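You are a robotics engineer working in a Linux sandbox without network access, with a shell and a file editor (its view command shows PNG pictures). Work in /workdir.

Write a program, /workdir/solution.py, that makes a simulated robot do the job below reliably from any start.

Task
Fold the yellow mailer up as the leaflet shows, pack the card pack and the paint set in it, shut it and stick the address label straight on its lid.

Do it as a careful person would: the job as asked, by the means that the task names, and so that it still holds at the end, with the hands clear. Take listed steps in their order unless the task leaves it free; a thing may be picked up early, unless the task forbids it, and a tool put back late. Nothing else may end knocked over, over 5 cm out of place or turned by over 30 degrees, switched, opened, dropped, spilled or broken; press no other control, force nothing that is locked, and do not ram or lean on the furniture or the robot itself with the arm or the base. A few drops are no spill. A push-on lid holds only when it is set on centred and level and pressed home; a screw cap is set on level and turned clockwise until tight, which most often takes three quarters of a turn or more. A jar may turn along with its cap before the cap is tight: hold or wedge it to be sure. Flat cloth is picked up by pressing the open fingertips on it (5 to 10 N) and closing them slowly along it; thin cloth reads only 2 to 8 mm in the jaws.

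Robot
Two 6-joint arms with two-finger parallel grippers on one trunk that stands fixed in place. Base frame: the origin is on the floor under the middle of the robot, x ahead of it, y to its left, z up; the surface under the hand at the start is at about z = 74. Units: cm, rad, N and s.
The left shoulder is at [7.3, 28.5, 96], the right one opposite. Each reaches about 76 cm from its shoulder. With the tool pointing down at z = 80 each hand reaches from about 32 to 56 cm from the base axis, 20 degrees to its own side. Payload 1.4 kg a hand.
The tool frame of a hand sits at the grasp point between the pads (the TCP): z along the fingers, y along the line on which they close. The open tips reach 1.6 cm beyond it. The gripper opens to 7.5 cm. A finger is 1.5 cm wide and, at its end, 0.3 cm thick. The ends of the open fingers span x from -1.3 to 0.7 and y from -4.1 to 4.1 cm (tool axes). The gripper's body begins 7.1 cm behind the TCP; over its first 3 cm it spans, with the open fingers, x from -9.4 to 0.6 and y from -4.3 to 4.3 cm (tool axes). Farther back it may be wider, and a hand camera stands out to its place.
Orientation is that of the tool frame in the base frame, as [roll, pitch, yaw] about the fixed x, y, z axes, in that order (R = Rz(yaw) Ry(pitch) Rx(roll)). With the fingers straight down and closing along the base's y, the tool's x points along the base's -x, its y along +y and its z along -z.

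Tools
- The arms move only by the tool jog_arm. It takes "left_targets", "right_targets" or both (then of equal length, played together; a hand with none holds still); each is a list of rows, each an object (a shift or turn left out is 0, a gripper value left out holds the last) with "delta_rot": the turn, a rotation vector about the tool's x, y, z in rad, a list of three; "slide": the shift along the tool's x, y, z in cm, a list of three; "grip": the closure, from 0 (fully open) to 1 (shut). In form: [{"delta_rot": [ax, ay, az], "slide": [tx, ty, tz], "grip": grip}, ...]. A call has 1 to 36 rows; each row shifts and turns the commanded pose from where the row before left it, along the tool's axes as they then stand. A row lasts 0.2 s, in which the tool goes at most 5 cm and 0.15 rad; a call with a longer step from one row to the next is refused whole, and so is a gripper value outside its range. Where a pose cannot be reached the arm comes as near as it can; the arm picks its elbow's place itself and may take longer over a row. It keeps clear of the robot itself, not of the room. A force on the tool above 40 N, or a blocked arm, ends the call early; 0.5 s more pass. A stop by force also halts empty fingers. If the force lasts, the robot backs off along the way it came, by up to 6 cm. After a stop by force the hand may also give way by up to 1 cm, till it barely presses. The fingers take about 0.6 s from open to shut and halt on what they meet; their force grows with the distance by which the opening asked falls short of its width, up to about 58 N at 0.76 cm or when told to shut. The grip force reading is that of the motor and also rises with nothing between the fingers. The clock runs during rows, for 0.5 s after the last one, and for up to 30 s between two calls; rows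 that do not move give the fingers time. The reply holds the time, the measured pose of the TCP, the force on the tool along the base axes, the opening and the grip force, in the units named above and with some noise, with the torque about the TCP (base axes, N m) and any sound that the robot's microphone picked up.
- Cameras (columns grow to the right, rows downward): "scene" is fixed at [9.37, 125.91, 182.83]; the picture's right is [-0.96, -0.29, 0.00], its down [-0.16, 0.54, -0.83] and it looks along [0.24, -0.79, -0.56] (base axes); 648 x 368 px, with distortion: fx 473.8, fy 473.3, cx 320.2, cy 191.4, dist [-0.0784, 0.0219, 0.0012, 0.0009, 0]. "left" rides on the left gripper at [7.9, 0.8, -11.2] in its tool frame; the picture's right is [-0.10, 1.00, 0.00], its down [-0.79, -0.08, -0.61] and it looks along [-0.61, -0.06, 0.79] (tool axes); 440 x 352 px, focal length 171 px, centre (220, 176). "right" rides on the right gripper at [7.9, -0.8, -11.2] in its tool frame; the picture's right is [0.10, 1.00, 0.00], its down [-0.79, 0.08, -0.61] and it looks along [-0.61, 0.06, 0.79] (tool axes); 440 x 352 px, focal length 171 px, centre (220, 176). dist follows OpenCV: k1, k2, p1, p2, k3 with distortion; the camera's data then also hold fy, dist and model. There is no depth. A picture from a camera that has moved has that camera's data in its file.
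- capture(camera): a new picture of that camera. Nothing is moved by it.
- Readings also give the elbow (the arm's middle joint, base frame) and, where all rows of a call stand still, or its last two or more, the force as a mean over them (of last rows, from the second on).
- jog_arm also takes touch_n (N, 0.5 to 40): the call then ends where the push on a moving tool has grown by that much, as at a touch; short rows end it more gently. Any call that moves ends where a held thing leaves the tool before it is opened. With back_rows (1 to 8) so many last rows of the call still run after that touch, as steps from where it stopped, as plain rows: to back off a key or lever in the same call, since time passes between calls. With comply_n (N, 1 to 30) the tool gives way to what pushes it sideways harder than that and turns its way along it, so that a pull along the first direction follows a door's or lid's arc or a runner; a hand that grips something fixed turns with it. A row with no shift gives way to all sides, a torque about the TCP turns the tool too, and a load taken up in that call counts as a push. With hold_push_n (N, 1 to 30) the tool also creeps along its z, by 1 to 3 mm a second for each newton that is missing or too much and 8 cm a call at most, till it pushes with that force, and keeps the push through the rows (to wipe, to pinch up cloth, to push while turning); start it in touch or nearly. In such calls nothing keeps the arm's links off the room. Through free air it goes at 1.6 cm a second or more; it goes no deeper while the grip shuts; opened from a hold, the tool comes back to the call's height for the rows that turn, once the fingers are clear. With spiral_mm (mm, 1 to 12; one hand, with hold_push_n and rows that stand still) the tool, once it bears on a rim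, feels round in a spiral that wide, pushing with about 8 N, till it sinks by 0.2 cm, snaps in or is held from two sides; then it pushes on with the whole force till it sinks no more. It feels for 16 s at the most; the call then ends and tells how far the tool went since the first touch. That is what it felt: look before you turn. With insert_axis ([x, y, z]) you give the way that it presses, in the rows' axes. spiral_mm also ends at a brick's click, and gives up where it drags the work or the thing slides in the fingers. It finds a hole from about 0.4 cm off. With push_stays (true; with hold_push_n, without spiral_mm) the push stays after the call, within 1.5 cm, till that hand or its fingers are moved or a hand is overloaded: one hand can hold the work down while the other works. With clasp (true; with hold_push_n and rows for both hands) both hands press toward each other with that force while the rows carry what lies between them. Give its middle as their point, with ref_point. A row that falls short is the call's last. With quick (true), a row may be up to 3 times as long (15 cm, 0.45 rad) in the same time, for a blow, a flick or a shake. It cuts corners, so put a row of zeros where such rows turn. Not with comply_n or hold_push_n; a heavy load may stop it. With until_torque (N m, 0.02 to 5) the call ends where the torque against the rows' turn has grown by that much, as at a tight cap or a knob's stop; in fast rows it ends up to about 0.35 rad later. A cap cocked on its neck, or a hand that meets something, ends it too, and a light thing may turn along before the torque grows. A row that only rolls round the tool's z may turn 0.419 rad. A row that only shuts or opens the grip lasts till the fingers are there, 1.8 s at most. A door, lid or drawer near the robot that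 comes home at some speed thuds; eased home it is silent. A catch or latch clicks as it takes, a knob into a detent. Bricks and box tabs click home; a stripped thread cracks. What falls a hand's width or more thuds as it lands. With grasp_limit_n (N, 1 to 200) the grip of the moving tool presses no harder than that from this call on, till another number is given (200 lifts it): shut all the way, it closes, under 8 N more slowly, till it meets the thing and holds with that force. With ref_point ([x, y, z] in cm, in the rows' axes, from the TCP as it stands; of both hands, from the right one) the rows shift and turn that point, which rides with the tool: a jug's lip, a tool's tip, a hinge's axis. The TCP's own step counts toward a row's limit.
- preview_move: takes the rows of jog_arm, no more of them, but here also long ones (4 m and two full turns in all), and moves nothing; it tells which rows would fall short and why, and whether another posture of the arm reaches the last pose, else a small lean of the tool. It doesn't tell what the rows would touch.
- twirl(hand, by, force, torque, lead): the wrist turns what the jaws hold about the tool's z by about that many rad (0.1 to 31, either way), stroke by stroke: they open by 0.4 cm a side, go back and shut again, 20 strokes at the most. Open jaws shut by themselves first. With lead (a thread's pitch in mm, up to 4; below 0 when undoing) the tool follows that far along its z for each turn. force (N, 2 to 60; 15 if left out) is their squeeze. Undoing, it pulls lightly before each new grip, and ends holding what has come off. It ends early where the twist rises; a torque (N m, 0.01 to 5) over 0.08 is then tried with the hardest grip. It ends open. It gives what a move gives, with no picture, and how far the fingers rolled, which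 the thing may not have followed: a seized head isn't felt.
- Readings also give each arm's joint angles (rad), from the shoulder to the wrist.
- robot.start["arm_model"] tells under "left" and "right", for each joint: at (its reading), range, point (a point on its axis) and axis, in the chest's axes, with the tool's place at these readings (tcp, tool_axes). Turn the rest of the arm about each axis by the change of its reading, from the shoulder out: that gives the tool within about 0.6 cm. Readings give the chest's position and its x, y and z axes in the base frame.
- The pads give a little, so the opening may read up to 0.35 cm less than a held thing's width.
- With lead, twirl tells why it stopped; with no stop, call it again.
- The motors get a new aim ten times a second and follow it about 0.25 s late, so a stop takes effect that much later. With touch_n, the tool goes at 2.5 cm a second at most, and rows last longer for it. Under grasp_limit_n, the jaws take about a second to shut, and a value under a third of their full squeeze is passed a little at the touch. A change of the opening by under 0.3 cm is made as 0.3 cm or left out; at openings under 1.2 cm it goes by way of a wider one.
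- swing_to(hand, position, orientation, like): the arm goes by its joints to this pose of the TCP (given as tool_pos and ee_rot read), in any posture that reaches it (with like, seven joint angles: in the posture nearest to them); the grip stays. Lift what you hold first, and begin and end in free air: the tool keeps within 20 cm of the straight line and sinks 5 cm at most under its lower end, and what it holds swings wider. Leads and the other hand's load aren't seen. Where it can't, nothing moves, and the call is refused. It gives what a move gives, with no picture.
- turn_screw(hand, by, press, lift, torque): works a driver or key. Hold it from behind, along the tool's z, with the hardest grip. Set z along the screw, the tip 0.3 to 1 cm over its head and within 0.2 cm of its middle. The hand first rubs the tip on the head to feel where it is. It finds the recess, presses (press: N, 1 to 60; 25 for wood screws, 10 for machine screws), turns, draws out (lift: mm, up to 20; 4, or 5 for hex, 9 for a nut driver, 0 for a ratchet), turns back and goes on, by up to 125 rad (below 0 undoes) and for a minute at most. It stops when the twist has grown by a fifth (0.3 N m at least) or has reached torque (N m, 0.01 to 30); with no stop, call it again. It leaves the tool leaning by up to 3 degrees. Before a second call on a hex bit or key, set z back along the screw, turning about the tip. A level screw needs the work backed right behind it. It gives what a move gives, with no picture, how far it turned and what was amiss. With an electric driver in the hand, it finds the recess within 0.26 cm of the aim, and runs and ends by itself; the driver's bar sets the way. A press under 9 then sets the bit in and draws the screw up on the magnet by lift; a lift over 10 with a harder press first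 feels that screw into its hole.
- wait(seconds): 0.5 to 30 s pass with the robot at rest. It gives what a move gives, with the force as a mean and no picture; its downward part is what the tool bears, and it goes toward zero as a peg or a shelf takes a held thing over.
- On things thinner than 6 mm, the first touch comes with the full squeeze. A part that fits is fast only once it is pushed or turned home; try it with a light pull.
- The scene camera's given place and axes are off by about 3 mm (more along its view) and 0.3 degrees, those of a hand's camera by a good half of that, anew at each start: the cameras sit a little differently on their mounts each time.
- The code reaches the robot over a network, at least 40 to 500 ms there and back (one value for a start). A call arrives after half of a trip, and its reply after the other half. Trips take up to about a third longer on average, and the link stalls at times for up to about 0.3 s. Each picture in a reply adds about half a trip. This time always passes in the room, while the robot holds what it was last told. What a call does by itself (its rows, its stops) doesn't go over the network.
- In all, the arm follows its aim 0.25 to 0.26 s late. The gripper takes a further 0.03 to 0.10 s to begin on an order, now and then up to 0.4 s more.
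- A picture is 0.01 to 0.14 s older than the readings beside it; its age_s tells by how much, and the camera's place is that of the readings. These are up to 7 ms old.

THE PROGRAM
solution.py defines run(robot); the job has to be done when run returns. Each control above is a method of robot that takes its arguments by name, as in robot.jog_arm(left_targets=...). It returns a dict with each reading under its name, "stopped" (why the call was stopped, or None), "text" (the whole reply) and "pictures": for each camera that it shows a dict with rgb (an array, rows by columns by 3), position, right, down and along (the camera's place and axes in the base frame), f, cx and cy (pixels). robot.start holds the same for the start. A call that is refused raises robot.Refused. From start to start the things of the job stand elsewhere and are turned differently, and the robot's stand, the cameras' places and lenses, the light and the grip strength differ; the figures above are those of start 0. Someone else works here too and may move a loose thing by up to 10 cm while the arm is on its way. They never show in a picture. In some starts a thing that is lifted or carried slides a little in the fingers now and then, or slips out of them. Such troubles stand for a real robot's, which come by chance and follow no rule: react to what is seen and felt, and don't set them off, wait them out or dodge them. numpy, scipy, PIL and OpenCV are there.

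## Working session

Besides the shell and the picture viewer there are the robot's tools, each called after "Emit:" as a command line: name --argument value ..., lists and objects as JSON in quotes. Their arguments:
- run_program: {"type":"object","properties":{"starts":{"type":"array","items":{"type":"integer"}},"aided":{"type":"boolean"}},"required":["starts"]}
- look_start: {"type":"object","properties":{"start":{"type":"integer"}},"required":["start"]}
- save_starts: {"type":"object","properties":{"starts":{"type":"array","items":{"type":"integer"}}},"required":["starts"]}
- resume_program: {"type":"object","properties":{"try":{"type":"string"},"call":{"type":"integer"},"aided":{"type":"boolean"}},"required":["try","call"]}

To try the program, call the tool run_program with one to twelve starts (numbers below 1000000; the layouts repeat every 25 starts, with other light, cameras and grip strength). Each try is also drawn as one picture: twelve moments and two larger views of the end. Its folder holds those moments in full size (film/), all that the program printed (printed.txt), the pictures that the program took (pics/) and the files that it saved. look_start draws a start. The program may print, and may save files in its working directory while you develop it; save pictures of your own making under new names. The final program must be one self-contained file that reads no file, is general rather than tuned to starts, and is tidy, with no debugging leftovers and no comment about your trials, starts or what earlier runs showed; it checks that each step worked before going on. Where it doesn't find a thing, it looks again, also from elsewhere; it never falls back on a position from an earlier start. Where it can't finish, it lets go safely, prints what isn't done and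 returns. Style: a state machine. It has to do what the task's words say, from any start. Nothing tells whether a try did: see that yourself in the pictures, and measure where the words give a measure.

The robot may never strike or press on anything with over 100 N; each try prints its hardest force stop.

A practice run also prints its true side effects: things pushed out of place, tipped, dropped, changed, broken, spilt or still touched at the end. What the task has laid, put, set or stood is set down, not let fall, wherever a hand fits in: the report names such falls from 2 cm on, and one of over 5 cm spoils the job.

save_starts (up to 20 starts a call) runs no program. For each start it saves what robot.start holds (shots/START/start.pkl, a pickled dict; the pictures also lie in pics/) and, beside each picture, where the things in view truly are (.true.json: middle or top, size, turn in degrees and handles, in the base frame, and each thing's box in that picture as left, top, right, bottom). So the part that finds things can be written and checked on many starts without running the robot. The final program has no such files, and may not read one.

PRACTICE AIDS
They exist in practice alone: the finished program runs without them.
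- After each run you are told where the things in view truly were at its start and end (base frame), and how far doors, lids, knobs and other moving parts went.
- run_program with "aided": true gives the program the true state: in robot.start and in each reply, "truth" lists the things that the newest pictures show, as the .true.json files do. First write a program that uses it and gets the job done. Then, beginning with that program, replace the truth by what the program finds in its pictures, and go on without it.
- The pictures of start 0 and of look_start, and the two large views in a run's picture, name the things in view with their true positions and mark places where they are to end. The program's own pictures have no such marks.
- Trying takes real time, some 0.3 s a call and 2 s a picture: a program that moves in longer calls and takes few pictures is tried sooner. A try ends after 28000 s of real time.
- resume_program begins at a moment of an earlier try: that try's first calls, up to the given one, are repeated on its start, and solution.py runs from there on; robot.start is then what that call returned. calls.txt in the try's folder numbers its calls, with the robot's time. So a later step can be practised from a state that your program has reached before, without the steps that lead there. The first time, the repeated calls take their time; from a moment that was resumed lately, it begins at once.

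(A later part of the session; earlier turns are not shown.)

```bash
cd /workdir; cat src/a_geo.py src/b_arm.py
```

```text
from collections import Counter, namedtuple
from contextlib import suppress
from copy import deepcopy
from functools import cached_property, partial
from itertools import product

import cv2
import numpy as np
from scipy.ndimage import grey_erosion, map_coordinates
from scipy.optimize import least_squares
from scipy.spatial.distance import cdist
from scipy.spatial.transform import Rotation

# ---------------------------------------------------------------- geometry

X, Y, Z = np.eye(3)
TABLE = 74.0


def vec(*values):
    return np.array(values, float)


def unit(v):
    return np.asarray(v, float) / np.linalg.norm(v)


def sind(deg):
    return np.sin(np.radians(deg))


def cosd(deg):
    return np.cos(np.radians(deg))


def wrap(deg, period=360):
    return (deg + period / 2) % period - period / 2


def turn(axis, deg):
    """Rotation matrix about an axis."""
    x, y, z = unit(axis)
    K = np.array([[0, -z, y], [z, 0, -x], [-y, x, 0]])
    return np.eye(3) + sind(deg) * K + (1 - cosd(deg)) * K @ K


def rot(axis, angle):
    """Rotation matrices about a coordinate axis (0, 1 or 2), for any array of angles."""
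    i, j = (axis + 1) % 3, (axis + 2) % 3
    R = np.zeros(np.shape(angle) + (3, 3))
    R[..., axis, axis] = 1
    R[..., i, i] = R[..., j, j] = np.cos(angle)
    R[..., j, i] = np.sin(angle)
    R[..., i, j] = -R[..., j, i]
    return R


def pose(R=None, p=(0, 0, 0)):
    M = np.zeros(np.shape(p)[:-1] + (4, 4))
    M[..., :3, :3] = np.eye(3) if R is None else R
    M[..., :3, 3], M[..., 3, 3] = p, 1
    return M


def flat_pose(x, y, yaw, z=TABLE):
    return pose(rot(2, np.radians(yaw)), np.stack([x, y, z + 0 * x], -1))


def yaw_of(M):
    return np.degrees(np.arctan2(M[1, 0], M[0, 0]))


def twist(x):
    """Pose from a rotation vector and a shift."""
    return pose(Rotation.from_rotvec(x[:3]).as_matrix(), x[3:6])


def inv(M):
    return pose(M[:3, :3].T, -M[:3, :3].T @ M[:3, 3])


def apply(M, points):
    """Move points by a pose, or sets of points by a stack of poses."""
    shift = M[:3, 3] if M.ndim == 2 else M[..., None, :3, 3]
    return np.asarray(points, float) @ M[..., :3, :3].swapaxes(-1, -2) + shift


def shifted(M, by):
    return pose(None, by) @ M


def back_off(M, by):
    return M @ pose(None, (0, 0, -by))


def rotvec(R):
    return Rotation.from_matrix(R).as_rotvec()


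def camera_of(picture):
    return pose(np.column_stack([picture['right'], picture['down'], picture['along']]), picture['position'])


def distance(A, B):
    """Shift (cm) and turn (rad) between two poses."""
    cosine = (np.sum(A[:3, :3] * B[:3, :3]) - 1) / 2
    return np.linalg.norm(A[:3, 3] - B[:3, 3]), np.arccos(np.clip(cosine, -1, 1))


def blend(A, B, t):
    step = rotvec(A[:3, :3].T @ B[:3, :3])
    return pose(A[:3, :3] @ Rotation.from_rotvec(step * t).as_matrix(),
                A[:3, 3] * (1 - t) + B[:3, 3] * t)


def aim(z, x):
    """Tool orientation with the fingers along z and the camera side toward x."""
    z = unit(z)
    x = unit(x - z * np.dot(x, z))
    return np.column_stack([x, np.cross(z, x), z])


def tip_at(R, point, side=0.0):
    """Tool pose with a fingertip, `side` cm off the middle, at a point."""
    return pose(R, np.asarray(point, float) - R @ vec(0, side, TIP))


# ---------------------------------------------------------------- arm model

TIP = 1.6
OPEN = 7.5
LIMITS = np.array([[-2.58, 3.02], [-1.536, 2.06], [0.035, 3.054],
                   [-1.536, 1.536], [0.035, 3.107], [-2.06, 2.06]])
STIFFNESS = vec(80, 80, 80, 10, 10, 10)
FRICTION = np.radians([0.15, 0.5, 0.35, 0.3, 0.28, 0.33])
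FLANGE = np.array([[0, 0, 1], [0, 1, 0], [-1, 0, 0.0]])
HAND = vec(16.63, 0, -4.4)
UPPER, FORE, WRIST = 26.4, vec(24.5, 0, 6), 7.4


def chain(side, q):
    """Tool poses, joint places and joint axes; side is +1 (left) or -1."""
    q = np.moveaxis(q, -1, 0)
    R = rot(2, -side * q[0])
    root = vec(6, 30 * side, 96) + 0 * R[..., 0]
    shoulder, across, vertical = root + 2 * R[..., 0], R[..., 1], R[..., 2]
    R = R @ rot(1, q[1])
    elbow = shoulder + UPPER * R[..., 2]
    R = R @ rot(1, q[2] - np.pi / 2)
    pitch = elbow + R @ FORE
    R = R @ rot(1, q[3])
    wrist, up = pitch + WRIST * R[..., 0], R[..., 2]
    R = R @ rot(2, side * (q[4] - np.pi / 2)) @ rot(0, -side * q[5])
    places = np.stack([root, shoulder, elbow, pitch, wrist, wrist], -2)
    axes = np.stack([-side * vertical, across, across, across, side * up, -side * R[..., 0]], -2)
    return pose(R @ FLANGE, wrist + R @ HAND), places, axes


def inverse(side, M):
    """Joint angles for tool poses, and by how much the arm is short of full stretch."""
    R = M[..., :3, :3] @ FLANGE.T
    x, y, z = np.moveaxis(M[..., :3, 3] - R @ HAND - vec(6, 30 * side, 96), -1, 0)
    bearing = np.arctan2(y, x)
    L = rot(2, -bearing) @ R
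    yaw, pitch = np.arcsin(np.clip(L[..., 1, 0], -1, 1)), np.arctan2(-L[..., 2, 0], L[..., 0, 0])
    N = rot(2, -yaw) @ rot(1, -pitch) @ L
    out, up = np.hypot(x, y) - 2 - WRIST * np.cos(pitch), z + WRIST * np.sin(pitch)
    fore, reach = np.hypot(FORE[0], FORE[2]), np.hypot(out, up)
    bend = np.arccos(np.clip((reach ** 2 - UPPER ** 2 - fore ** 2) / (2 * UPPER * fore), -1, 1))
    q1 = np.arctan2(out, up) - np.arctan2(fore * np.sin(bend), UPPER + fore * np.cos(bend))
    q2 = bend + np.arctan2(FORE[2], FORE[0])
    q = np.stack([-side * bearing, q1, q2, pitch - q1 - q2 + np.pi / 2,
                  side * yaw + np.pi / 2, -side * np.arctan2(N[..., 2, 1], N[..., 1, 1])], -1)
    return q, UPPER + fore - reach


def torques(side, q, force, point, moment=(0, 0, 0)):
    """Joint torques (N m) that exert a force at a point, and a moment."""
    _, places, axes = chain(side, q)
    return np.sum(axes * (np.cross((point - places) / 100, force) + moment), axis=1)


def weight_torques(side, q):
    M, P, axes = chain(side, q)
    centres = np.array([(P[1] + P[2]) / 2, (P[2] + P[3]) / 2, P[3], P[4], apply(M, (-4, 0, -9))])
    weights = vec(1.3, 1.0, 0.45, 0.4, 0.9) * 0.098
    carried = np.array([[1, 1, 1, 1, 1], [1, 1, 1, 1, 1], [0, 1, 1, 1, 1],
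                        [0, 0, 0, 1, 1], [0, 0, 0, 0, 1], [0, 0, 0, 0, 1]]) * weights
    lever = carried @ centres - carried.sum(1)[:, None] * P
    return axes[:, 1] * lever[:, 0] - axes[:, 0] * lever[:, 1]


def true_pose(side, q, errors, load=0.0):
    """Where the tool is. The errors: joint offsets, camera mount, stand, sag (six of each)."""
    middle = pose(None, (37, 0, TABLE))
    M = chain(side, q + errors[:6] + errors[18:24] * (weight_torques(side, q) - load))[0]
    return middle @ twist(errors[12:18]) @ inv(middle) @ M


# Balls (x, y, z, radius) that cover one finger and the rest of a hand.
FINGER = np.array([[0, .2, .3, .45], [-1, .2, 0, .4], [0, .4, -1.5, .6], [-2, .4, -1.6, .5],
                   [0, .6, -3.2, .7], [-3, .6, -3.2, .7], [-1.5, .7, -3.5, .7],
                   [-.3, .9, -5.2, 1], [-3, .9, -5.3, 1], [-5.6, .9, -5.3, 1],
                   [-.5, 1.1, -7, 1.1], [-4.4, 1.1, -7, 1.1], [-8.3, 1.1, -7, 1.1]])
BODY = np.array([[x, y, -8.8, 1.8] for x in (-1.1, -4.4, -7.7) for y in (-2.6, 0, 2.6)]
                + [[-4.4, 0, -12.5, 3.5], [7.9, 1, -11.5, 2], [7.9, -1, -11.5, 2],
                   [4.8, 0, -12, 1.3], [2, 0, -12, 1.3]])


HAND_BALLS = np.vstack([FINGER, FINGER * (1, -1, 1, 1), BODY])
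JAW_TRAVEL = np.repeat([Y / 2, -Y / 2, 0 * Y], (len(FINGER), len(FINGER), len(BODY)), axis=0)
RADII = np.r_[HAND_BALLS[:, 3], 5.6, 3.8, 3.8, 4.5, 4.3, 4.8, 4.0]
FINGERS = 2 * len(FINGER)


def arm_balls(side, M, opening):
    """Centres of the balls that cover a hand, its wrist and its forearm."""
    _, places, axes = chain(side, inverse(side, M)[0])
    elbow, pitch, wrist = np.moveaxis(places[..., 2:5, :], -2, 0)
    up, back = side * axes[..., 4, :], (elbow - pitch) / np.linalg.norm(FORE)
    links = [wrist + 3 * up, wrist - 2.5 * up, pitch - 3 * side * axes[..., 3, :], pitch,
             (pitch + wrist) / 2 + 4 * up, pitch + 6 * back, pitch + 12 * back]
    hand = apply(M, HAND_BALLS[:, :3] + np.multiply.outer(opening, JAW_TRAVEL))
    return np.concatenate([hand, np.stack(links, -2)], -2)


# ---------------------------------------------------------------- the mailer
# Its frame: origin on the table under the middle of the base, X to the right,
# Y toward the lid. Flaps that come in pairs are keyed (name, +1 or -1 along X).

CARD = 0.3


def mirrored(half):
    return half + [(-x, y) for x, y in half[::-1]]


def mailer_panels():
    """name: (parent, middle of the crease, direction away from it, outline)."""
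    panels = {
        'base': (None, (0, 0), (0, 1), mirrored([(9.32, -5.91), (9.32, 5.91)])),
        'front': ('base', (0, -5.91), (0, -1), mirrored([(8.99, -11.95), (8.99, -5.91)])),
        'back': ('base', (0, 5.91), (0, 1), mirrored([(8.99, 5.91), (8.99, 11.97)])),
        'lid': ('back', (0, 11.97), (0, 1), mirrored([(8.22, 11.97), (8.22, 23.46)])),
        'tuck': ('lid', (0, 23.46), (0, 1), mirrored(
            [(7.75, 23.46), (7.75, 27), (7.5, 27.9), (6.7, 28.65), (5.6, 28.95)]))}
    ear = [(8.99, 6.15), (14.5, 6.15), (14.5, 10.15), (12.3, 11.65), (8.99, 11.85)]
    pairs = {
        'front ear': ('front', (8.99, -9), [(x, -y) for x, y in ear[::-1]]),
        'back ear': ('back', (8.99, 9), ear),
        'wing': ('lid', (8.22, 18.5), [(8.22, 12.05), (9.5, 12.6), (11, 13.7), (12.4, 15.5), (13.4, 17.1),
                                       (13.45, 19), (13.3, 21.1), (8.22, 22.9)]),
        'outer': ('base', (9.32, 0), [(9.32, -5.95), (15.44, -5.95), (15.44, 5.95), (9.32, 5.95)]),
        'rim': ('outer', (15.44, 0), [(15.44, -5.65), (16.11, -5.65), (16.11, 5.65), (15.44, 5.65)]),
        'inner': ('rim', (16.11, 0), [(16.11, -5.65), (22, -5.35), (22, 5.35), (16.11, 5.65)])}
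    for s in (1, -1):
        for name, (parent, (x, y), outline) in pairs.items():
            panels[name, s] = ((parent, s) if parent in pairs else parent, (s * x, y), (s, 0),
                               [(s * a, b) for a, b in outline[::s]])
    return {name: (parent, vec(*crease, CARD / 2), vec(*away, 0), np.array(outline, float))
            for name, (parent, crease, away, outline) in panels.items()}


PANELS = mailer_panels()
NAMES = list(PANELS)
CREASES = np.array([pose(np.column_stack([np.cross(away, Z), away, Z]), crease) for _, crease, away, _ in PANELS.values()])
UNCREASE = np.linalg.inv(CREASES)


def edge_lines(outline):
    """Outward normal and offset of each edge of a convex outline, padded to ten."""
    along = np.roll(outline, -1, 0) - outline
    normals = along[:, ::-1] * (1, -1) / np.linalg.norm(along, axis=1)[:, None]
    return np.resize(np.c_[normals, -np.sum(outline * normals, 1)], (10, 3))


EDGE_LINES = np.array([edge_lines(panel[3]) for panel in PANELS.values()])


def beside_panels(local, which=slice(None)):
    """How far points, given in each panel's own frame, lie outside its outline."""
    return (EDGE_LINES[which, :, :2] @ local[..., :2].swapaxes(-1, -2) + EDGE_LINES[which, :, 2:]).max(-2)


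def in_frames(frames, points):
    """Points in the frame of each panel."""
    return (points[..., None, :, :] - frames[..., None, :3, 3]) @ frames[..., :3, :3]


def panel_gaps(frames, centres, which=slice(None)):
    """Distance of each panel (rows) from each point (columns)."""
    local = in_frames(frames, centres)
    return np.hypot(np.maximum(beside_panels(local, which), 0), local[..., 2] - CARD / 2) - CARD / 2


def kind(name):
    return name if isinstance(name, str) else name[0]


class Mailer:
    """Where the mailer lies and how far each flap is folded (degrees)."""

    def __init__(self, place, angles=()):
        self.place = place
        self.angles = {**dict.fromkeys(PANELS, 0.0), **dict(angles)}

    def but(self, changes):
        """The mailer with other angles for some flaps, or in another 'place'."""
        angles = {**self.angles, **changes}
        return Mailer(angles.pop('place', self.place), angles)

    @cached_property
    def frames(self):
        """For each panel, the pose that takes its flat outline to where it is."""
        bends = CREASES @ pose(rot(0, np.radians([self.angles[name] for name in NAMES])), 0 * CREASES[:, 0, :3]) @ UNCREASE
        frames = {None: self.place}
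        for name, bend in zip(NAMES, bends):
            frames[name] = frames[PANELS[name][0]] @ bend
        return np.array([frames[name] for name in NAMES])

    def flap(self, name, angle=None):
        """Frame of a flap: origin on its crease, y away from it, z out of its inner face."""
        frame = self.frames[NAMES.index(name)] @ CREASES[NAMES.index(name)]
        return frame if angle is None else frame @ pose(turn(X, angle - self.angles[name]))


# ---------------------------------------------------------------- moving

class Trouble(Exception):
    """A step could not be done as planned; the job looks again and retries."""


class NoRoom(Trouble):
    """The arms cannot do a step with the mailer where it is."""


# A true tool pose, the jaws' opening, and the force and moment to exert there.
Target = namedtuple('Target', 'pose opening push', defaults=(None, np.zeros(6)))
USUAL_ERRORS = np.r_[np.zeros(18), 0, 0.001, -0.0005, 0.009, 0.013, 0.006]


def pressing(M, opening, force, side=0.0):
    """Target that exerts a force with the fingertips, `side` cm off the middle."""
    lever = M[:3, :3] @ vec(0, side, TIP) / 100
    return Target(M, opening, np.r_[force, np.cross(lever, force)])


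class Hand:
    """One arm: its readings, its calibration and what it was last told."""

    def __init__(self, side, reply):
        self.side, self.name = side, 'left' if side > 0 else 'right'
        self.errors = USUAL_ERRORS.copy()
        self.parking = pose(aim(vec(0.15, -0.25 * side, -1), vec(-1, 0.8 * side, 0)), (31, 30 * side, 95))
        self.busy = None
        self.cargo = np.zeros((0, 4))
        self.update(reply)
        self.rebase()
        self.mount = inv(self.read) @ camera_of(reply['pictures'][self.name])

    def update(self, reply):
        R = Rotation.from_euler('xyz', reply[self.name + '_ee_rot']).as_matrix()
        self.read = pose(R, reply[self.name + '_tool_pos'])
        self.q = inverse(self.side, self.read)[0]
        self.opening = reply[self.name + '_opening']

    def rebase(self):
        """Take the measured pose as the commanded one, as the robot does after a stop."""
        self.commanded, self.commanded_q, self.wanted_q = self.read, self.q, self.q
        self.lead, self.trim, self.checks = np.zeros(6), np.zeros(6), 0
        self.target = Target(self.pose, self.opening)

    def check(self):
        """In free air the readings show what is commanded, which a stop leaves a little uncertain."""
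        self.checks += 1
        self.commanded = blend(self.commanded, chain(self.side, self.q + self.lead)[0], max(1 / self.checks, 0.15))
        self.commanded_q = inverse(self.side, self.commanded)[0]

    @property
    def load(self):
        """Joint torques beyond friction."""
        lag = self.commanded_q - self.q
        return (lag - np.clip(lag, -FRICTION, FRICTION)) * STIFFNESS

    @property
    def pose(self):
        return true_pose(self.side, self.q, self.errors, self.load)

    def tip(self, side=0):
        return apply(self.pose, (0, side * self.opening / 2, TIP))

    def joints_for(self, M):
        """The joint readings at which the tool truly has this pose."""
        read = M
        for _ in range(3):
            q, _ = inverse(self.side, read)
            read = chain(self.side, q)[0] @ inv(true_pose(self.side, q, self.errors)) @ M
        return inverse(self.side, read)[0]

    def room(self, M):
        """How far poses are from the arm's limits, in a measure like centimetres."""
        q, slack = inverse(self.side, M)
        q = q - self.errors[:6]
        return np.minimum(20 * np.minimum(q - LIMITS[:, 0], LIMITS[:, 1] - q).min(-1), 2 * slack) - 1.2

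    def balls(self, M=None):
        return arm_balls(self.side, self.target.pose if M is None else M, self.target.opening)

    def command(self, target):
        """Pose to command for a target: ahead of it by the friction and the load."""
        q = self.joints_for(target.pose)
        self.lead = np.clip(self.lead + 3 * (q - self.wanted_q), -FRICTION, FRICTION)
        self.wanted_q, self.target = q, target
        load = torques(self.side, q, target.push[:3], target.pose[:3, 3], target.push[3:])
        q = q + self.lead + self.trim + load * (1 / STIFFNESS + self.errors[18:24])
        self.commanded_q = np.clip(q, LIMITS[:, 0] + 0.01, LIMITS[:, 1] - 0.01)
        return chain(self.side, self.commanded_q)[0]

    def line(self, targets, speed, spin):
        """Targets at even steps along straight lines."""
        steps, last = [], self.target
        for goal in targets:
            goal = goal if isinstance(goal, Target) else Target(goal)
            if goal.opening is None:
                goal = goal._replace(opening=last.opening)
            shift, angle = distance(last.pose, goal.pose)
            count = int(np.ceil(max(shift / speed, angle / spin, abs(goal.opening - last.opening) / 1.5,
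                                    np.abs(goal.push - last.push).max() / 6, 0.5)))
            for t in np.arange(1, count + 1) / count:
                steps.append(Target(blend(last.pose, goal.pose, t), last.opening * (1 - t) + goal.opening * t,
                                    last.push * (1 - t) + goal.push * t))
            last = goal
        return steps


def block(M, size):
    """An obstacle: a box that stands on the pose M."""
    return inv(M @ pose(None, (0, 0, size[2] / 2))), vec(*size) / 2


def outside(obstacle, points):
    """Distance of points from an obstacle."""
    into, half = obstacle
    beyond = np.abs(apply(into, points)) - half
    return np.linalg.norm(np.maximum(beyond, 0), axis=-1) + np.minimum(beyond.max(-1), 0)


FIXTURES = {'table': block(flat_pose(60, 0, 0, TABLE - 10), (120, 240, 10)),
            'trunk': block(flat_pose(0, 0, 0, 60), (34.5, 87, 26.5)),
            'leaflet': block(flat_pose(78, 0, 0), (22, 200, 30)),
            'unseen': block(flat_pose(45, 0, 0), (60, 240, 9))}


class Arms:
    """Both arms, with a map of what they must keep clear of."""

    def __init__(self, robot):
        self.robot = robot
        self.hands = {side: Hand(side, robot.start) for side in (1, -1)}
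        self.obstacles = dict(FIXTURES)
        self.mailer = Mailer(np.eye(4))
        self.clicks = 0
        self.random = np.random.default_rng(0)

    def other(self, hand):
        return self.hands[-hand.side]

    def expect(self, condition, complaint):
        if not condition:
            raise Trouble(complaint)

    def take(self, reply):
        for hand in self.hands.values():
            hand.update(reply)
        self.clicks += str(reply.get('heard')).count('click')
        return reply

    def wait(self, seconds):
        return self.take(self.robot.wait(seconds=seconds))

    def play(self, paths, **options):
        """Run targets, one a row, for one hand or both. Returns why it stopped, if it did."""
        rows = {hand: [] for hand in paths}
        for i in range(max(map(len, paths.values()))):
            goals = {hand: hand.command(path[min(i, len(path) - 1)]) for hand, path in paths.items()}
            gaps = np.array([distance(hand.commanded, M) for hand, M in goals.items()])
            count = int(np.ceil(max((gaps / (4.8, 0.145)).max(), 0.5)))
            for hand, M in goals.items():
                begin = hand.commanded
                for t in np.arange(1, count + 1) / count:
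                    step = inv(hand.commanded) @ blend(begin, M, t)
                    hand.commanded = hand.commanded @ step
                    rows[hand].append({'slide': step[:3, 3].tolist(), 'delta_rot': rotvec(step[:3, :3]).tolist(),
                                       'grip': float(np.clip(1 - hand.target.opening / OPEN, 0, 1))})
                hand.commanded = M
        for i in range(0, max(map(len, rows.values())), 36):
            batch = {hand.name + '_targets': mine[i:i + 36] for hand, mine in rows.items()}
            reply = self.take(self.robot.jog_arm(**batch, **options))
            if reply['stopped'] or 'short' in reply['text']:
                self.after_stop(paths)
                return reply['stopped'] or 'a pose was out of reach'
        return None

    def after_stop(self, moving):
        """A stop cancels what both arms were told; a hand that only held something down presses anew."""
        resting = {hand: hand.target for hand in self.hands.values() if hand not in moving}
        for hand in self.hands.values():
            hand.rebase()
        for hand, target in resting.items():
            hand.target = hand.target._replace(opening=target.opening)
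            if target.push.any():
                self.play({hand: [target]})

    def move(self, hand, *targets, speed=2.0, spin=0.1, loose=False, **options):
        """Straight lines through targets. A stop is trouble, but card may slide out of `loose` jaws."""
        stop = self.play({hand: hand.line(targets, speed, spin)}, **options)
        if stop and loose and 'left the tool' in stop:
            stop = self.play({hand: hand.line(targets[-1:], speed, spin)}, **options)
        if stop:
            raise Trouble(stop)

    def jaws(self, hand, opening, **options):
        """Work the fingers and leave the arm as it is told."""
        rows = [{'grip': float(1 - opening / OPEN)}] * 2
        if self.take(self.robot.jog_arm(**{hand.name + '_targets': rows}, **options))['stopped']:
            self.after_stop([hand])
        hand.target = hand.target._replace(opening=opening)

    def settle(self, hand, tolerance=0.12):
        """In free air, take out what is left between the tool and its target."""
        for _ in range(3):
            shift, angle = distance(hand.pose, hand.target.pose)
            if shift < tolerance and angle < 0.012:
                return
            miss = hand.wanted_q - hand.q
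            lead = np.where(np.abs(miss) > 0.0015, np.sign(miss) * FRICTION, hand.lead)
            hand.trim = np.clip(hand.trim + 0.8 * miss * (lead * hand.lead > 0), -0.02, 0.02)
            hand.lead = lead
            self.move(hand, hand.target)

    # -- clearance and routes

    def clearance(self, hand, poses, opening, frames, touching=(), partner=None):
        """For each pose, the least gap of an arm from the room, the mailer's panels and the other arm.

        The fingers may meet whatever `touching` names; the table stands for flat panels, too."""
        centres = np.concatenate([arm_balls(hand.side, poses, opening), apply(poses, hand.cargo[:, :3])], 1)
        radii = np.r_[RADII, hand.cargo[:, 3]]
        gaps = panel_gaps(frames, centres) - radii
        met = np.array([name in touching for name in NAMES]) | ('table' in touching) & (frames[..., 2, 2] > 0.995)
        gaps[..., :FINGERS] += 99 * met[..., None]
        gaps = [gaps.min((1, 2))]
        for name, obstacle in self.obstacles.items():
            gaps.append((outside(obstacle, centres) - radii)[:, FINGERS * (name in touching):].min(1))
        if partner is not None:
            apart = cdist(centres.reshape(-1, 3), partner.reshape(-1, 3)) - np.resize(RADII, partner.size // 3)
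            gaps.append((apart.min(1).reshape(len(poses), -1) - radii).min(1) - 1)
        return np.min(gaps, axis=0)

    def route(self, hand, goal, opening):
        """A path of poses to the goal that is straight in the joints between a few waypoints."""
        begin, side = hand.target.pose, hand.side
        gaps = partial(self.clearance, hand, opening=max(opening, hand.target.opening),
                       frames=self.mailer.frames, partner=self.other(hand).balls())
        ends = np.array([begin, goal])
        tight = gaps(ends)

        def leg(a, b):
            count = int(np.ceil(max(np.abs((b - a) * (50, 50, 40, 32, 28, 22)).sum() / 4.5, 1)))
            poses = chain(side, np.linspace(a, b, count + 1)[1:])[0]
            need = (tight - 0.3 + 0.15 * cdist(poses[:, :3, 3], ends[:, :3, 3])).min(1)
            return list(poses) if np.all(gaps(poses) >= np.minimum(need, 2.0)) else None

        draw, rest, joints = self.random.uniform, vec(0.1, 0.1, 1.4, 1.2, 1.57, 0), inverse(side, ends)[0]
        low, high = np.minimum(LIMITS[:, 0] + 0.12, joints.min(0)), np.maximum(LIMITS[:, 1] - 0.12, joints.max(0))
        for attempt in range(500):
            lifts = np.maximum(draw(-0.3, 1, 3), 0) * min(attempt / (1 + len(hand.cargo)), 15)
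            stops = [inverse(side, shifted(M, lift * Z))[0] for M, lift in zip(ends, lifts)]
            middle = stops[0] + (stops[1] - stops[0]) * draw(0.2, 0.8)
            if attempt % 3 == 1:
                stops.insert(1, inverse(side, shifted(chain(side, middle)[0], (draw(-16, 2), draw(-6, 6), lifts[2])))[0])
            elif attempt % 3 == 2 and attempt > 12 * (1 + len(hand.cargo)):
                stops.insert(1, middle + (rest - middle) * draw(0, 1.2, 6))
            stops = [joints[0], *np.clip(stops, low, high), joints[1]]
            path = []
            for a, b in zip(stops, stops[1:]):
                poses = leg(a, b)
                if poses is None:
                    break
                path += poses
            else:
                return path
        raise Trouble('no free way for the %s hand' % hand.name)

    def travel(self, hand, goal, opening=None):
        """Go through free air to a pose."""
        opening = hand.target.opening if opening is None else opening
        path, kept = self.route(hand, goal, opening), [hand.target.pose]
        for M, after in zip(path, path[1:]):
            shift, angle = distance(kept[-1], after)
            if shift > 4.3 or angle > 0.125:
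                kept.append(M)
        hand.trim = np.zeros(6)
        self.move(hand, *(Target(M, opening) for M in kept[1:] + [goal]), speed=4.5, spin=0.135)
        if not len(hand.cargo):
            hand.check()

    def park(self, hand):
        if distance(hand.target.pose, hand.parking)[0] > 1:
            self.travel(hand, hand.parking, 0)

    def withdraw(self, hand, M):
        """Draw the fingers back along themselves, and upward where the arm cannot go that far."""
        ends = np.array([shifted(back_off(M, by), (7 - by) * Z) for by in (7, 5, 3.5)])
        self.move(hand, back_off(M, 3), ends[np.minimum(hand.room(ends), 1).argmax()], loose=True)
```

```bash
cd /workdir; cat src/c_see.py src/c_spot.py
```

```text
# ---------------------------------------------------------------- pictures

def ramp(value, low, high):
    return np.clip((value - low) / (high - low), 0, 1)


def climb(score, x, steps, rounds):
    """Pattern search for the highest score, halving the steps each round."""
    x, best = np.array(x, float), score(x)
    for step in np.multiply.outer(0.5 ** np.arange(rounds), np.r_[np.diag(steps), -np.diag(steps)]):
        for _ in range(12):
            before = best
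            for move in step:
                value = score(x + move)
                if value > best:
                    x, best = x + move, value
            if best == before:
                break
    return x, best


class View:
    """A picture, its camera's pose, and how far that pose may be off (rad, cm)."""

    def __init__(self, picture, camera, doubt=(0.003, 0.08)):
        self.picture, self.camera, self.doubt = picture, camera, doubt
        self.rgb = cv2.GaussianBlur(picture['rgb'].astype(np.float32), (0, 0), 0.5)
        r, g, b = cv2.split(self.rgb)
        self.yellow = np.maximum(r - b, 0)
        self.card = ramp(self.yellow / (r + 10), 0.5, 0.62)
        dark = (np.abs(g - r) < 0.13 * g + 5) & (np.abs(r - b) < 0.35 * r + 8) & (g < 110)
        self.dark = cv2.morphologyEx(dark.astype(np.float32), cv2.MORPH_OPEN, np.ones((4, 4)))
        self.clear = 1 - cv2.dilate(self.dark, np.ones((5, 5)))

    def project(self, points):
        lens = self.picture
        local = apply(inv(self.camera), points)
        xy = local[..., :2] / np.maximum(local[..., 2:], 0.3)
        if 'dist' in lens:
            k1, k2, p1, p2 = lens['dist'][:4]
            r = np.minimum(np.sum(xy * xy, -1, keepdims=True), 2)
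            xy = xy * (1 + k1 * r + k2 * r * r + 2 * (xy @ (p2, p1))[..., None]) + r * (p2, p1)
        return xy * (lens['f'], lens.get('fy', lens['f'])) + (lens['cx'] - 0.5, lens['cy'] - 0.5)

    @staticmethod
    def at(layer, pixels):
        return map_coordinates(layer, [pixels[..., 1], pixels[..., 0]], order=1, prefilter=False)

    def cover(self, shapes):
        """The pixels that convex shapes, each given by its corners, cover."""
        mask = np.zeros(self.card.shape, np.uint8)
        for corners in np.clip(self.project(shapes) * 8, -3e4, 3e4).round().astype(np.int32):
            cv2.fillConvexPoly(mask, cv2.convexHull(corners), 1, shift=3)
        return mask

    def total(self, layer, shapes):
        mask = self.cover(shapes)
        return cv2.mean(layer, mask)[0] * cv2.countNonZero(mask)

    def ignore(self, shapes):
        """Take no notice of the pixels that some shapes cover."""
        hidden = self.cover(shapes)
        self.dark, self.clear = np.maximum(self.dark, hidden), self.clear * (1 - hidden)

    @cached_property
    def card_votes(self):
        return (2 * self.card - 1) * (1 - self.dark)


# ---------------------------------------------------------------- following the mailer

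def edge_marks():
    """Marks along the panels' edges and the base's slots: panel, place, outward normal, crease (or -1)."""
    marks = []
    for index, (name, (parent, _, _, outline)) in enumerate(PANELS.items()):
        for a, b in zip(outline, np.roll(outline, -1, 0)):
            length = np.linalg.norm(b - a)
            normal = np.cross(vec(*(b - a), 0) / length, Z)
            for t in np.arange(0.35, length - 0.3, 0.5):
                x, y = a + (b - a) * t / length
                beyond = beside_panels((vec(x, y, 0) + 0.03 * normal)[None, None])[:, 0] < 0
                other = NAMES[beyond.argmax()] if beyond.any() else None
                crease = -1 if other is None else index if other == parent else NAMES.index(other)
                notch, tab = y < -11 and abs(x) < 1.3, abs(x) > 21.9 and 1.9 < abs(y) < 4.4
                if not notch and not tab:
                    marks.append((index, (x, y, CARD / 2), normal, crease, beyond.argmax()))
    for s, t, edge, y in product((1, -1), (1, -1), (1, -1), (2.4, 2.9, 3.4, 3.9)):
        marks.append((0, (8.65 * s - 0.21 * edge, t * y, CARD / 2), edge * X, -1, 0))
    return map(np.array, zip(*marks))


def lineage(name):
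    return [] if name is None else [name] + lineage(PANELS[name][0])


OWNER, MARK, OUTWARD, ON_CREASE, NEIGHBOUR = edge_marks()
ON_SLOT = (OWNER == 0) & (ON_CREASE < 0) & (np.abs(MARK[:, 1]) < 5)
CARRIES = np.array([[name in lineage(other) for other in NAMES] for name in NAMES])
CORNERS = np.array([np.resize(np.c_[outline, np.full(len(outline), CARD / 2)], (10, 3)) for *_, outline in PANELS.values()])
Edges = namedtuple('Edges', 'points pixels normals length alone')


def sight_lines(frames, eye, points):
    """For each panel and point: whether the line of sight meets the panel, and how far behind it the point is."""
    eye, local = in_frames(frames, eye[None]), in_frames(frames, points)
    above, below = eye[..., 2] - CARD / 2, local[..., 2] - CARD / 2
    share = above / np.where(np.abs(above - below) < 1e-6, 1e-6, above - below)
    return (share > 0) & (beside_panels(eye + (local - eye) * share[..., None]) < 0.1), -below * np.sign(above)


def edges_in(view, mailers, marks):
    """How marks appear to a camera, for several states of the mailer.

    A hidden mark has no length; one that is `alone` has no card next to it in the picture."""
    frames, eye = np.array([mailer.frames for mailer in mailers]), view.camera[:3, 3]
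    bends = np.array([[mailer.angles[name] for name in NAMES] + [90] for mailer in mailers])
    R, origin = frames[..., :3, :3][:, OWNER[marks]], frames[..., :3, 3][:, OWNER[marks]]
    points, outward = (np.einsum('hnij,nj->hni', R, v[marks]) for v in (MARK, OUTWARD))
    face = np.sign(np.sum((eye - origin) * R[..., 2], -1, keepdims=True) - CARD / 2)
    points, run = points + origin + face * R[..., 2] * CARD / 2, face * np.cross(R[..., 2], outward)
    pixels = view.project(points)
    along = view.project(points + 0.5 * run) - pixels
    length = np.linalg.norm(along, axis=-1) + 1e-6
    met, behind = sight_lines(frames, eye, points)
    shown = (apply(inv(view.camera), points)[..., 2] > 2) & ~np.any(met & (behind > 0.2), 1)
    shown &= np.abs(bends[:, ON_CREASE[marks]]) > 35
    sight = (eye - points) / np.linalg.norm(eye - points, axis=-1, keepdims=True)
    creased = frames[..., :3, 2][:, np.where(ON_CREASE < 0, OWNER, NEIGHBOUR)[marks]]
    shown = shown * ramp(np.minimum(*(np.abs(np.sum(sight * normal, -1)) for normal in (R[..., 2], creased))), E0, E1)
    shown = shown * np.where(face[..., 0] * R[..., 2, 2] < -0.2, DN, 1)
    aside = np.cross(run, sight)
    alone = ~sight_lines(frames, eye, points + 0.5 * aside / np.linalg.norm(aside, axis=-1, keepdims=True))[0].any(1)
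    return Edges(points, pixels, along[..., ::-1] * (-1, 1) / length[..., None], np.minimum(length, 6) * shown,
                 alone | ON_SLOT[marks])


def contrast(view, edges, offsets, reach):
    """Step in yellow across edges at offsets (px), its level, whether card lies as it should, and no robot."""
    def layer(values, by):
        return view.at(values, edges.pixels[..., None, :] + (offsets + by)[:, None] * edges.normals[..., None, :])

    inner, outer, within, beyond = (layer(view.yellow, -reach), layer(view.yellow, reach),
                                    layer(view.card, -2), layer(view.card, 2))
    card = np.where(edges.alone[..., None], within * (1 - AL * beyond), np.maximum(within, beyond) * (1 - AM + AM * np.minimum(within, beyond)))
    return np.abs(inner - outer), np.maximum(inner, outer) + 15, card, layer(view.clear, 0)


AL, AM, E0, E1, DN = 0.9, 0.5, 0.08, 0.3, 0.5
def support(views, mailers, marks):
    """How well pictures bear out the marks, and how well they could, for several states of the mailer."""
    found = possible = 0
    for view in views:
        edges = edges_in(view, mailers, marks)
        step, level, card, clear = (a[..., 0] for a in contrast(view, edges, np.zeros(1), 2))
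        votes = card * (1.3 * ramp(step / level, 0.05, 0.25) + 0.7) - 1
        found, possible = found + np.sum(votes * clear * edges.length, 1), possible + np.sum(clear * edges.length, 1)
    return found, possible


def scan(views, mailer, name, spread, expected):
    """Try one flap at angles round the expected one."""
    angles = np.r_[mailer.angles[name], np.arange(max(expected - 3 * spread, -15), min(expected + 3 * spread, 172), 2.5)]
    mailers = [mailer.but({name: angle}) for angle in angles]
    lowest = np.array([apply(other.frames, CORNERS)[..., 2].min() for other in mailers])
    scores = support(views, mailers, CARRIES[NAMES.index(name), OWNER])[0] - 100 * np.maximum(TABLE - lowest, 0)
    return mailers[np.argmax(scores - 4 * ((angles - expected) / spread) ** 2)]


def match(view, mailer, reach):
    """Marks that find an edge within reach (px): panels, points, misses (px), their gradients and weights."""
    edges = Edges(*(a[0] for a in edges_in(view, [mailer], slice(None))))
    offsets = np.arange(-reach, reach + 0.1, 0.5)
    step, level, card, clear = contrast(view, edges, offsets, 1)
    rows = np.arange(len(step))
    best = np.clip(np.argmax(step / level.max(1)[:, None] * card * clear * (1 - 0.5 * (offsets / reach) ** 2), 1), 1, len(offsets) - 2)
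    a, b, c = (step[rows, best + k] for k in (-1, 0, 1))
    misses = offsets[best] + np.clip((c - a) / (4 * np.maximum(2 * b - a - c, 1e-3)), -0.5, 0.5)
    slopes = np.stack([np.sum((view.project(edges.points + 0.1 * axis) - edges.pixels) * edges.normals, 1) * 10
                       for axis in (X, Y, Z)], 1)
    noise = np.hypot(0.5, np.where(ON_CREASE < 0, 0.06, 0.15) * np.linalg.norm(slopes, axis=1))
    weights = ramp(b / level[rows, best], 0.06, 0.3) * (card * clear)[rows, best] * edges.length / 16 / noise ** 2
    weights /= 1 + (misses / np.maximum(2 * noise, reach / 3)) ** 2
    used = weights > 0
    return OWNER[used], edges.points[used], misses[used], slopes[used], weights[used]


def snap(views, mailer, spreads, slide, reaches):
    """Fit the mailer, and the cameras within their doubt, to the edges. Also gives the fit's information matrix."""
    prior = np.r_[0.1 * slide, slide, slide, np.radians(spreads), np.repeat([view.doubt for view in views], 3)]
    total, first = np.zeros(len(prior)), 3 + len(NAMES)
    for reach in reaches:
        flaps = mailer.frames @ CREASES
        normal, pull = np.diag(prior ** -2.0), -total / prior ** 2
        for i, view in enumerate(views):
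            owners, points, misses, slopes, weights = match(view, mailer, reach)
            R, eye = view.camera[:3, :3], view.camera[:3, 3]
            J = np.zeros((len(points), len(prior)))
            J[:, :3] = np.c_[np.cross(points - mailer.place[:3, 3], slopes)[:, 2], slopes[:, :2]]
            J[:, 3:first] = CARRIES.T[owners] * np.sum(
                np.cross(points[:, None] - flaps[:, :3, 3], slopes[:, None]) * flaps[:, :3, 0], -1)
            J[:, first + 6 * i:][:, :6] = -np.c_[np.cross(points - eye, slopes) @ R, slopes @ R]
            normal, pull = normal + J.T * weights @ J, pull + J.T @ (weights * misses)
        x = np.linalg.solve(normal, pull)
        total += x
        place = flat_pose(*mailer.place[:2, 3] + x[1:3], yaw_of(mailer.place) + np.degrees(x[0]))
        mailer = Mailer(place, {name: mailer.angles[name] + np.degrees(d) for name, d in zip(NAMES, x[3:])})
        for view, change in zip(views, x[first:].reshape(-1, 6)):
            view.camera = view.camera @ twist(change)
    return mailer, normal


def silhouette(views, mailer):
    shapes = apply(mailer.frames, CORNERS)
    return sum(view.total(view.card_votes, shapes) for view in views)


def best_place(score, spots, yaws, step):
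    """The highest scoring (x, y, yaw), sought from the best of some spots for each of some yaws."""
    starts = [max(((*spot, yaw) for spot in spots), key=score) for yaw in yaws]
    tops = sorted((climb(score, x, (step, step, 8), 2) for x in starts), key=lambda found: found[1])[-3:]
    return max((climb(score, x, (step / 4, step / 4, 2), 3) for x, _ in tops), key=lambda found: found[1])


def search(views, mailer, spots, yaws):
    """The mailer in the place where its outline covers most card and least else."""
    x, _ = best_place(lambda x: silhouette(views, mailer.but({'place': flat_pose(*x)})), spots, yaws, 3)
    return mailer.but({'place': flat_pose(*x)})


Tracked = namedtuple('Tracked', 'mailer fit told')


def track(views, mailer, spreads):
    """The mailer as pictures show it, from a guess whose flaps may be off by their spreads (degrees).

    Also gives how well it fits (over 0.3 when it is right) and which flaps the pictures tell of."""
    cameras, fits = [view.camera for view in views], []

    def misplaced(x):
        return mailer.but({'place': mailer.place @ flat_pose(*x, 0)})

    shift = climb(lambda x: silhouette(views, misplaced(x)) - 30 * x @ (x * (1, 1, 0.1)), np.zeros(3), (1, 1, 3), 3)[0]
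    for guess in [mailer] + [misplaced(shift)] * int(np.abs(shift * (1, 1, 0.3)).max() > 0.4):
        for view, camera in zip(views, cameras):
            view.camera = camera
        for reaches in ((12, 8, 5), (6, 4)):
            guess = snap(views, guess, spreads, 1.0, reaches)[0]
            for name, spread in zip(NAMES, spreads):
                if spread > 3.5:
                    guess = scan(views, guess, name, spread, mailer.angles[name])
        guess, information = snap(views, guess, np.minimum(spreads, 5), 0.5, (4, 3, 3))
        told = np.degrees(np.sqrt(np.diag(np.linalg.inv(information))))[3:3 + len(NAMES)] < 0.6 * np.minimum(spreads, 5)
        found, possible = support(views, [guess], slice(None))
        fits.append(Tracked(guess, found[0] / (possible[0] + 60), told))
    return max(fits, key=lambda tracked: tracked.fit)


def find_camera(view, mailer, rough):
    """Correct a camera's pose by the mailer as it is known. Gives the information matrix of that pose."""
    start, view.doubt = view.camera, (0.1, 3)

    def score(x):
        view.camera = start @ twist(np.r_[x, 0, 0, 0])
        return view.total(view.card_votes, apply(mailer.frames, CORNERS))

    if rough:
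        score(climb(score, np.zeros(3), (0.04, 0.04, 0.04), 3)[0])
    return snap([view], mailer, np.full(len(NAMES), 0.01), 0.001, (16, 12, 8, 5, 3, 3, 3)[0 if rough else 2:])[1][-6:, -6:]


# ---------------------------------------------------------------- calibrating the arms

# A hand's joints, and its camera's mount, pose in the mailer's frame and that pose's weights.
Sighting = namedtuple('Sighting', 'side q mount camera weights')
ERROR_SPREADS = np.r_[[0.05] * 6, [0.003] * 3, [0.15] * 3, [0.01] * 3, [0.4] * 3, 0.001, 0.001, 0.001, 0.003, 0.004, 0.003]


def camera_pose(side, q, errors, mount, load=0.0):
    return true_pose(side, q, errors, load) @ twist(errors[6:12]) @ mount


def sighting(side, q, mount, view, mailer, rough):
    """What a view of the flat mailer tells about a camera, or None if it does not fit."""
    information = find_camera(view, mailer, rough)
    found, possible = support([view], [mailer], slice(None))
    if found[0] < max(0.25 * possible[0], 80):
        return None
    spread = np.linalg.inv(information) + np.diag(np.repeat((0.002, 0.03), 3) ** 2)
    return Sighting(side, q, mount, inv(mailer.place) @ view.camera, np.linalg.cholesky(np.linalg.inv(spread)).T)


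def fit_errors(sightings, place, errors):
    """The mailer's place and both arms' errors that explain the sightings, and how badly each of them fits."""
    spreads = np.tile(ERROR_SPREADS, 2)

    def unpack(x):
        return flat_pose(*x[:3]), dict(zip((1, -1), USUAL_ERRORS + (x[3:] * spreads).reshape(2, -1)))

    def misses(x):
        place, errors = unpack(x)
        gaps = np.array([inv(place @ s.camera) @ camera_pose(s.side, s.q, errors[s.side], s.mount) for s in sightings])
        gaps = np.c_[rotvec(gaps[:, :3, :3]), gaps[:, :3, 3]]
        return np.r_[np.einsum('nij,nj->ni', [s.weights for s in sightings], gaps).ravel(), x[3:]]

    x = np.r_[place[:2, 3], yaw_of(place), np.ravel([errors[side] - USUAL_ERRORS for side in (1, -1)]) / spreads]
    fit = least_squares(misses, x, loss='soft_l1', f_scale=2, max_nfev=12)
    return *unpack(fit.x), np.sqrt(np.mean(fit.fun[:-len(spreads)].reshape(-1, 6) ** 2, 1))


# ---------------------------------------------------------------- finding the goods and the label

SIZES = {'card pack': vec(9, 5.6, 1.8), 'paint set': vec(8.8, 5, 1.8), 'label': vec(7, 9, 0)}
GRID = np.stack(np.meshgrid(np.arange(14.0, 90), np.arange(-62.0, 63), 0, indexing='ij'), -1)[:, :, 0]


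def solid(size):
    """Corners of a box that stands on the origin."""
    return np.array(list(product((-0.5, 0.5), (-0.5, 0.5), (0, 1)))) * size


def likeness(view, name, mailer):
    """How much each pixel has the colour of a thing: white, teal, or more orange than the mailer."""
    hue, saturation, value = cv2.split(cv2.cvtColor(view.rgb / 255, cv2.COLOR_RGB2HSV))
    if name == 'label':
        return ramp(saturation, 0.24, 0.14) * ramp(value * (1 - saturation) / float(np.quantile(value, 0.98)), 0.52, 0.64)
    if name == 'paint set':
        return ramp(saturation, 0.3, 0.42) * ramp(np.abs(hue - 190), 19, 13) * ramp(value, 0.08, 0.14)
    on_mailer = cv2.dilate(view.cover(apply(mailer.frames, CORNERS)), np.ones((7, 7))) > 0
    yellow = np.quantile(np.r_[hue[on_mailer & (view.card > 0.5)], 44], 0.35)
    top = np.where(on_mailer, yellow - 3, 50).astype(np.float32)
    return ramp(saturation, 0.42, 0.52) * ramp(hue, 12, 20) * ramp(top - hue, 0, 3) * ramp(value, 0.1, 0.2)


def without_holes(layer):
    outlines = cv2.findContours((layer > 0.5).astype(np.uint8), cv2.RETR_EXTERNAL, cv2.CHAIN_APPROX_SIMPLE)[0]
    filled = cv2.drawContours(np.zeros(layer.shape, np.uint8), outlines, -1, 1, cv2.FILLED)
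    return np.maximum(layer, cv2.erode(cv2.morphologyEx(filled, cv2.MORPH_CLOSE, np.ones((5, 5))), np.ones((3, 3))))


def from_above(view, layer, z):
    """A layer of a picture, laid out on a level grid of centimetres."""
    return view.at(layer, view.project(GRID + z * Z))


def outline_step(view, layer, corners, offsets):
    """How much higher a layer is just inside a convex shape's outline than outside, and the outline's length."""
    hull = cv2.convexHull(view.project(corners).astype(np.float32))[:, 0]
    along = np.roll(hull, -1, 0) - hull
    lengths = np.linalg.norm(along, axis=1) + 1e-6
    points = hull + np.multiply.outer(np.arange(0.5, 12) / 12, along)
    across = np.multiply.outer(offsets, along[:, ::-1] * (1, -1) / lengths[:, None])[:, None]
    pixels = np.stack([points - across, points + across])
    inside, beyond = view.at(layer, pixels)
    shown = np.all((pixels > 0) & (pixels < np.subtract(layer.shape[::-1], 1)), (0, -1))
    return np.mean((inside - beyond) * shown, (0, 1)) @ lengths, lengths.sum()


def spot(views, name, mailer, z, area):
    """A thing that lies at a height within an area of the grid: how much of its outline shows, and its pose."""
    size, layers = SIZES[name], [without_holes(likeness(view, name, mailer)) for view in views]

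    def overlap(x):
        return sum(view.total(layer, [apply(flat_pose(*x, z), solid(size))]) for view, layer in zip(views, layers))

    def steps(x, offsets):
        corners = apply(flat_pose(*x, z), solid(size))
        return np.array([outline_step(view, layer, corners, offsets) for view, layer in zip(views, layers)]).T

    def sharpness(x):
        return steps(x, (0.7, 1.5, 3, 5))[0].sum()

    top = sum(from_above(view, layer, z + size[2]) for view, layer in zip(views, layers))
    peaks = (cv2.GaussianBlur(top, (0, 0), 2) - cv2.GaussianBlur(top, (0, 0), 5)) * area
    peaks *= peaks == cv2.dilate(peaks, np.ones((7, 7)))
    found = [(0, None)]
    for xy in GRID.reshape(-1, 3)[np.argsort(-peaks, None)[:min(3, np.sum(peaks > 0.1))], :2]:
        starts = [climb(overlap, (*xy, yaw), (1, 1, 10), 2)[0] for yaw in (0, 60, 120)]
        x = climb(sharpness, max(starts, key=sharpness), (0.5, 0.5, 4), 4)[0]
        step, length = steps(x, (1, 2.5))
        found.append((np.max(step / (length + 20)), flat_pose(*x, z)))
    return max(found, key=lambda pair: pair[0])


def free_table(views):
    """Where the table's mat begins in front of the robot, and how far back its middle is bare."""
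    mat = np.max([from_above(view, view.rgb[..., 1] / (view.rgb[..., 0] + 2) * view.clear, TABLE) for view in views], 0) > 1.09
    bare = mat | (np.max([from_above(view, view.card, TABLE) for view in views], 0) > 0.5)
    xs, ys = GRID[:, 0, 0], np.abs(GRID[0, :, 1])
    blocked = (bare[:, ys < 13].mean(1) < 0.8) & (xs > 58) | (xs == xs[-1])
    return xs[np.argmax(mat[:, ys < 32].mean(1) > 0.25)], xs[np.argmax(blocked)] - 1
```

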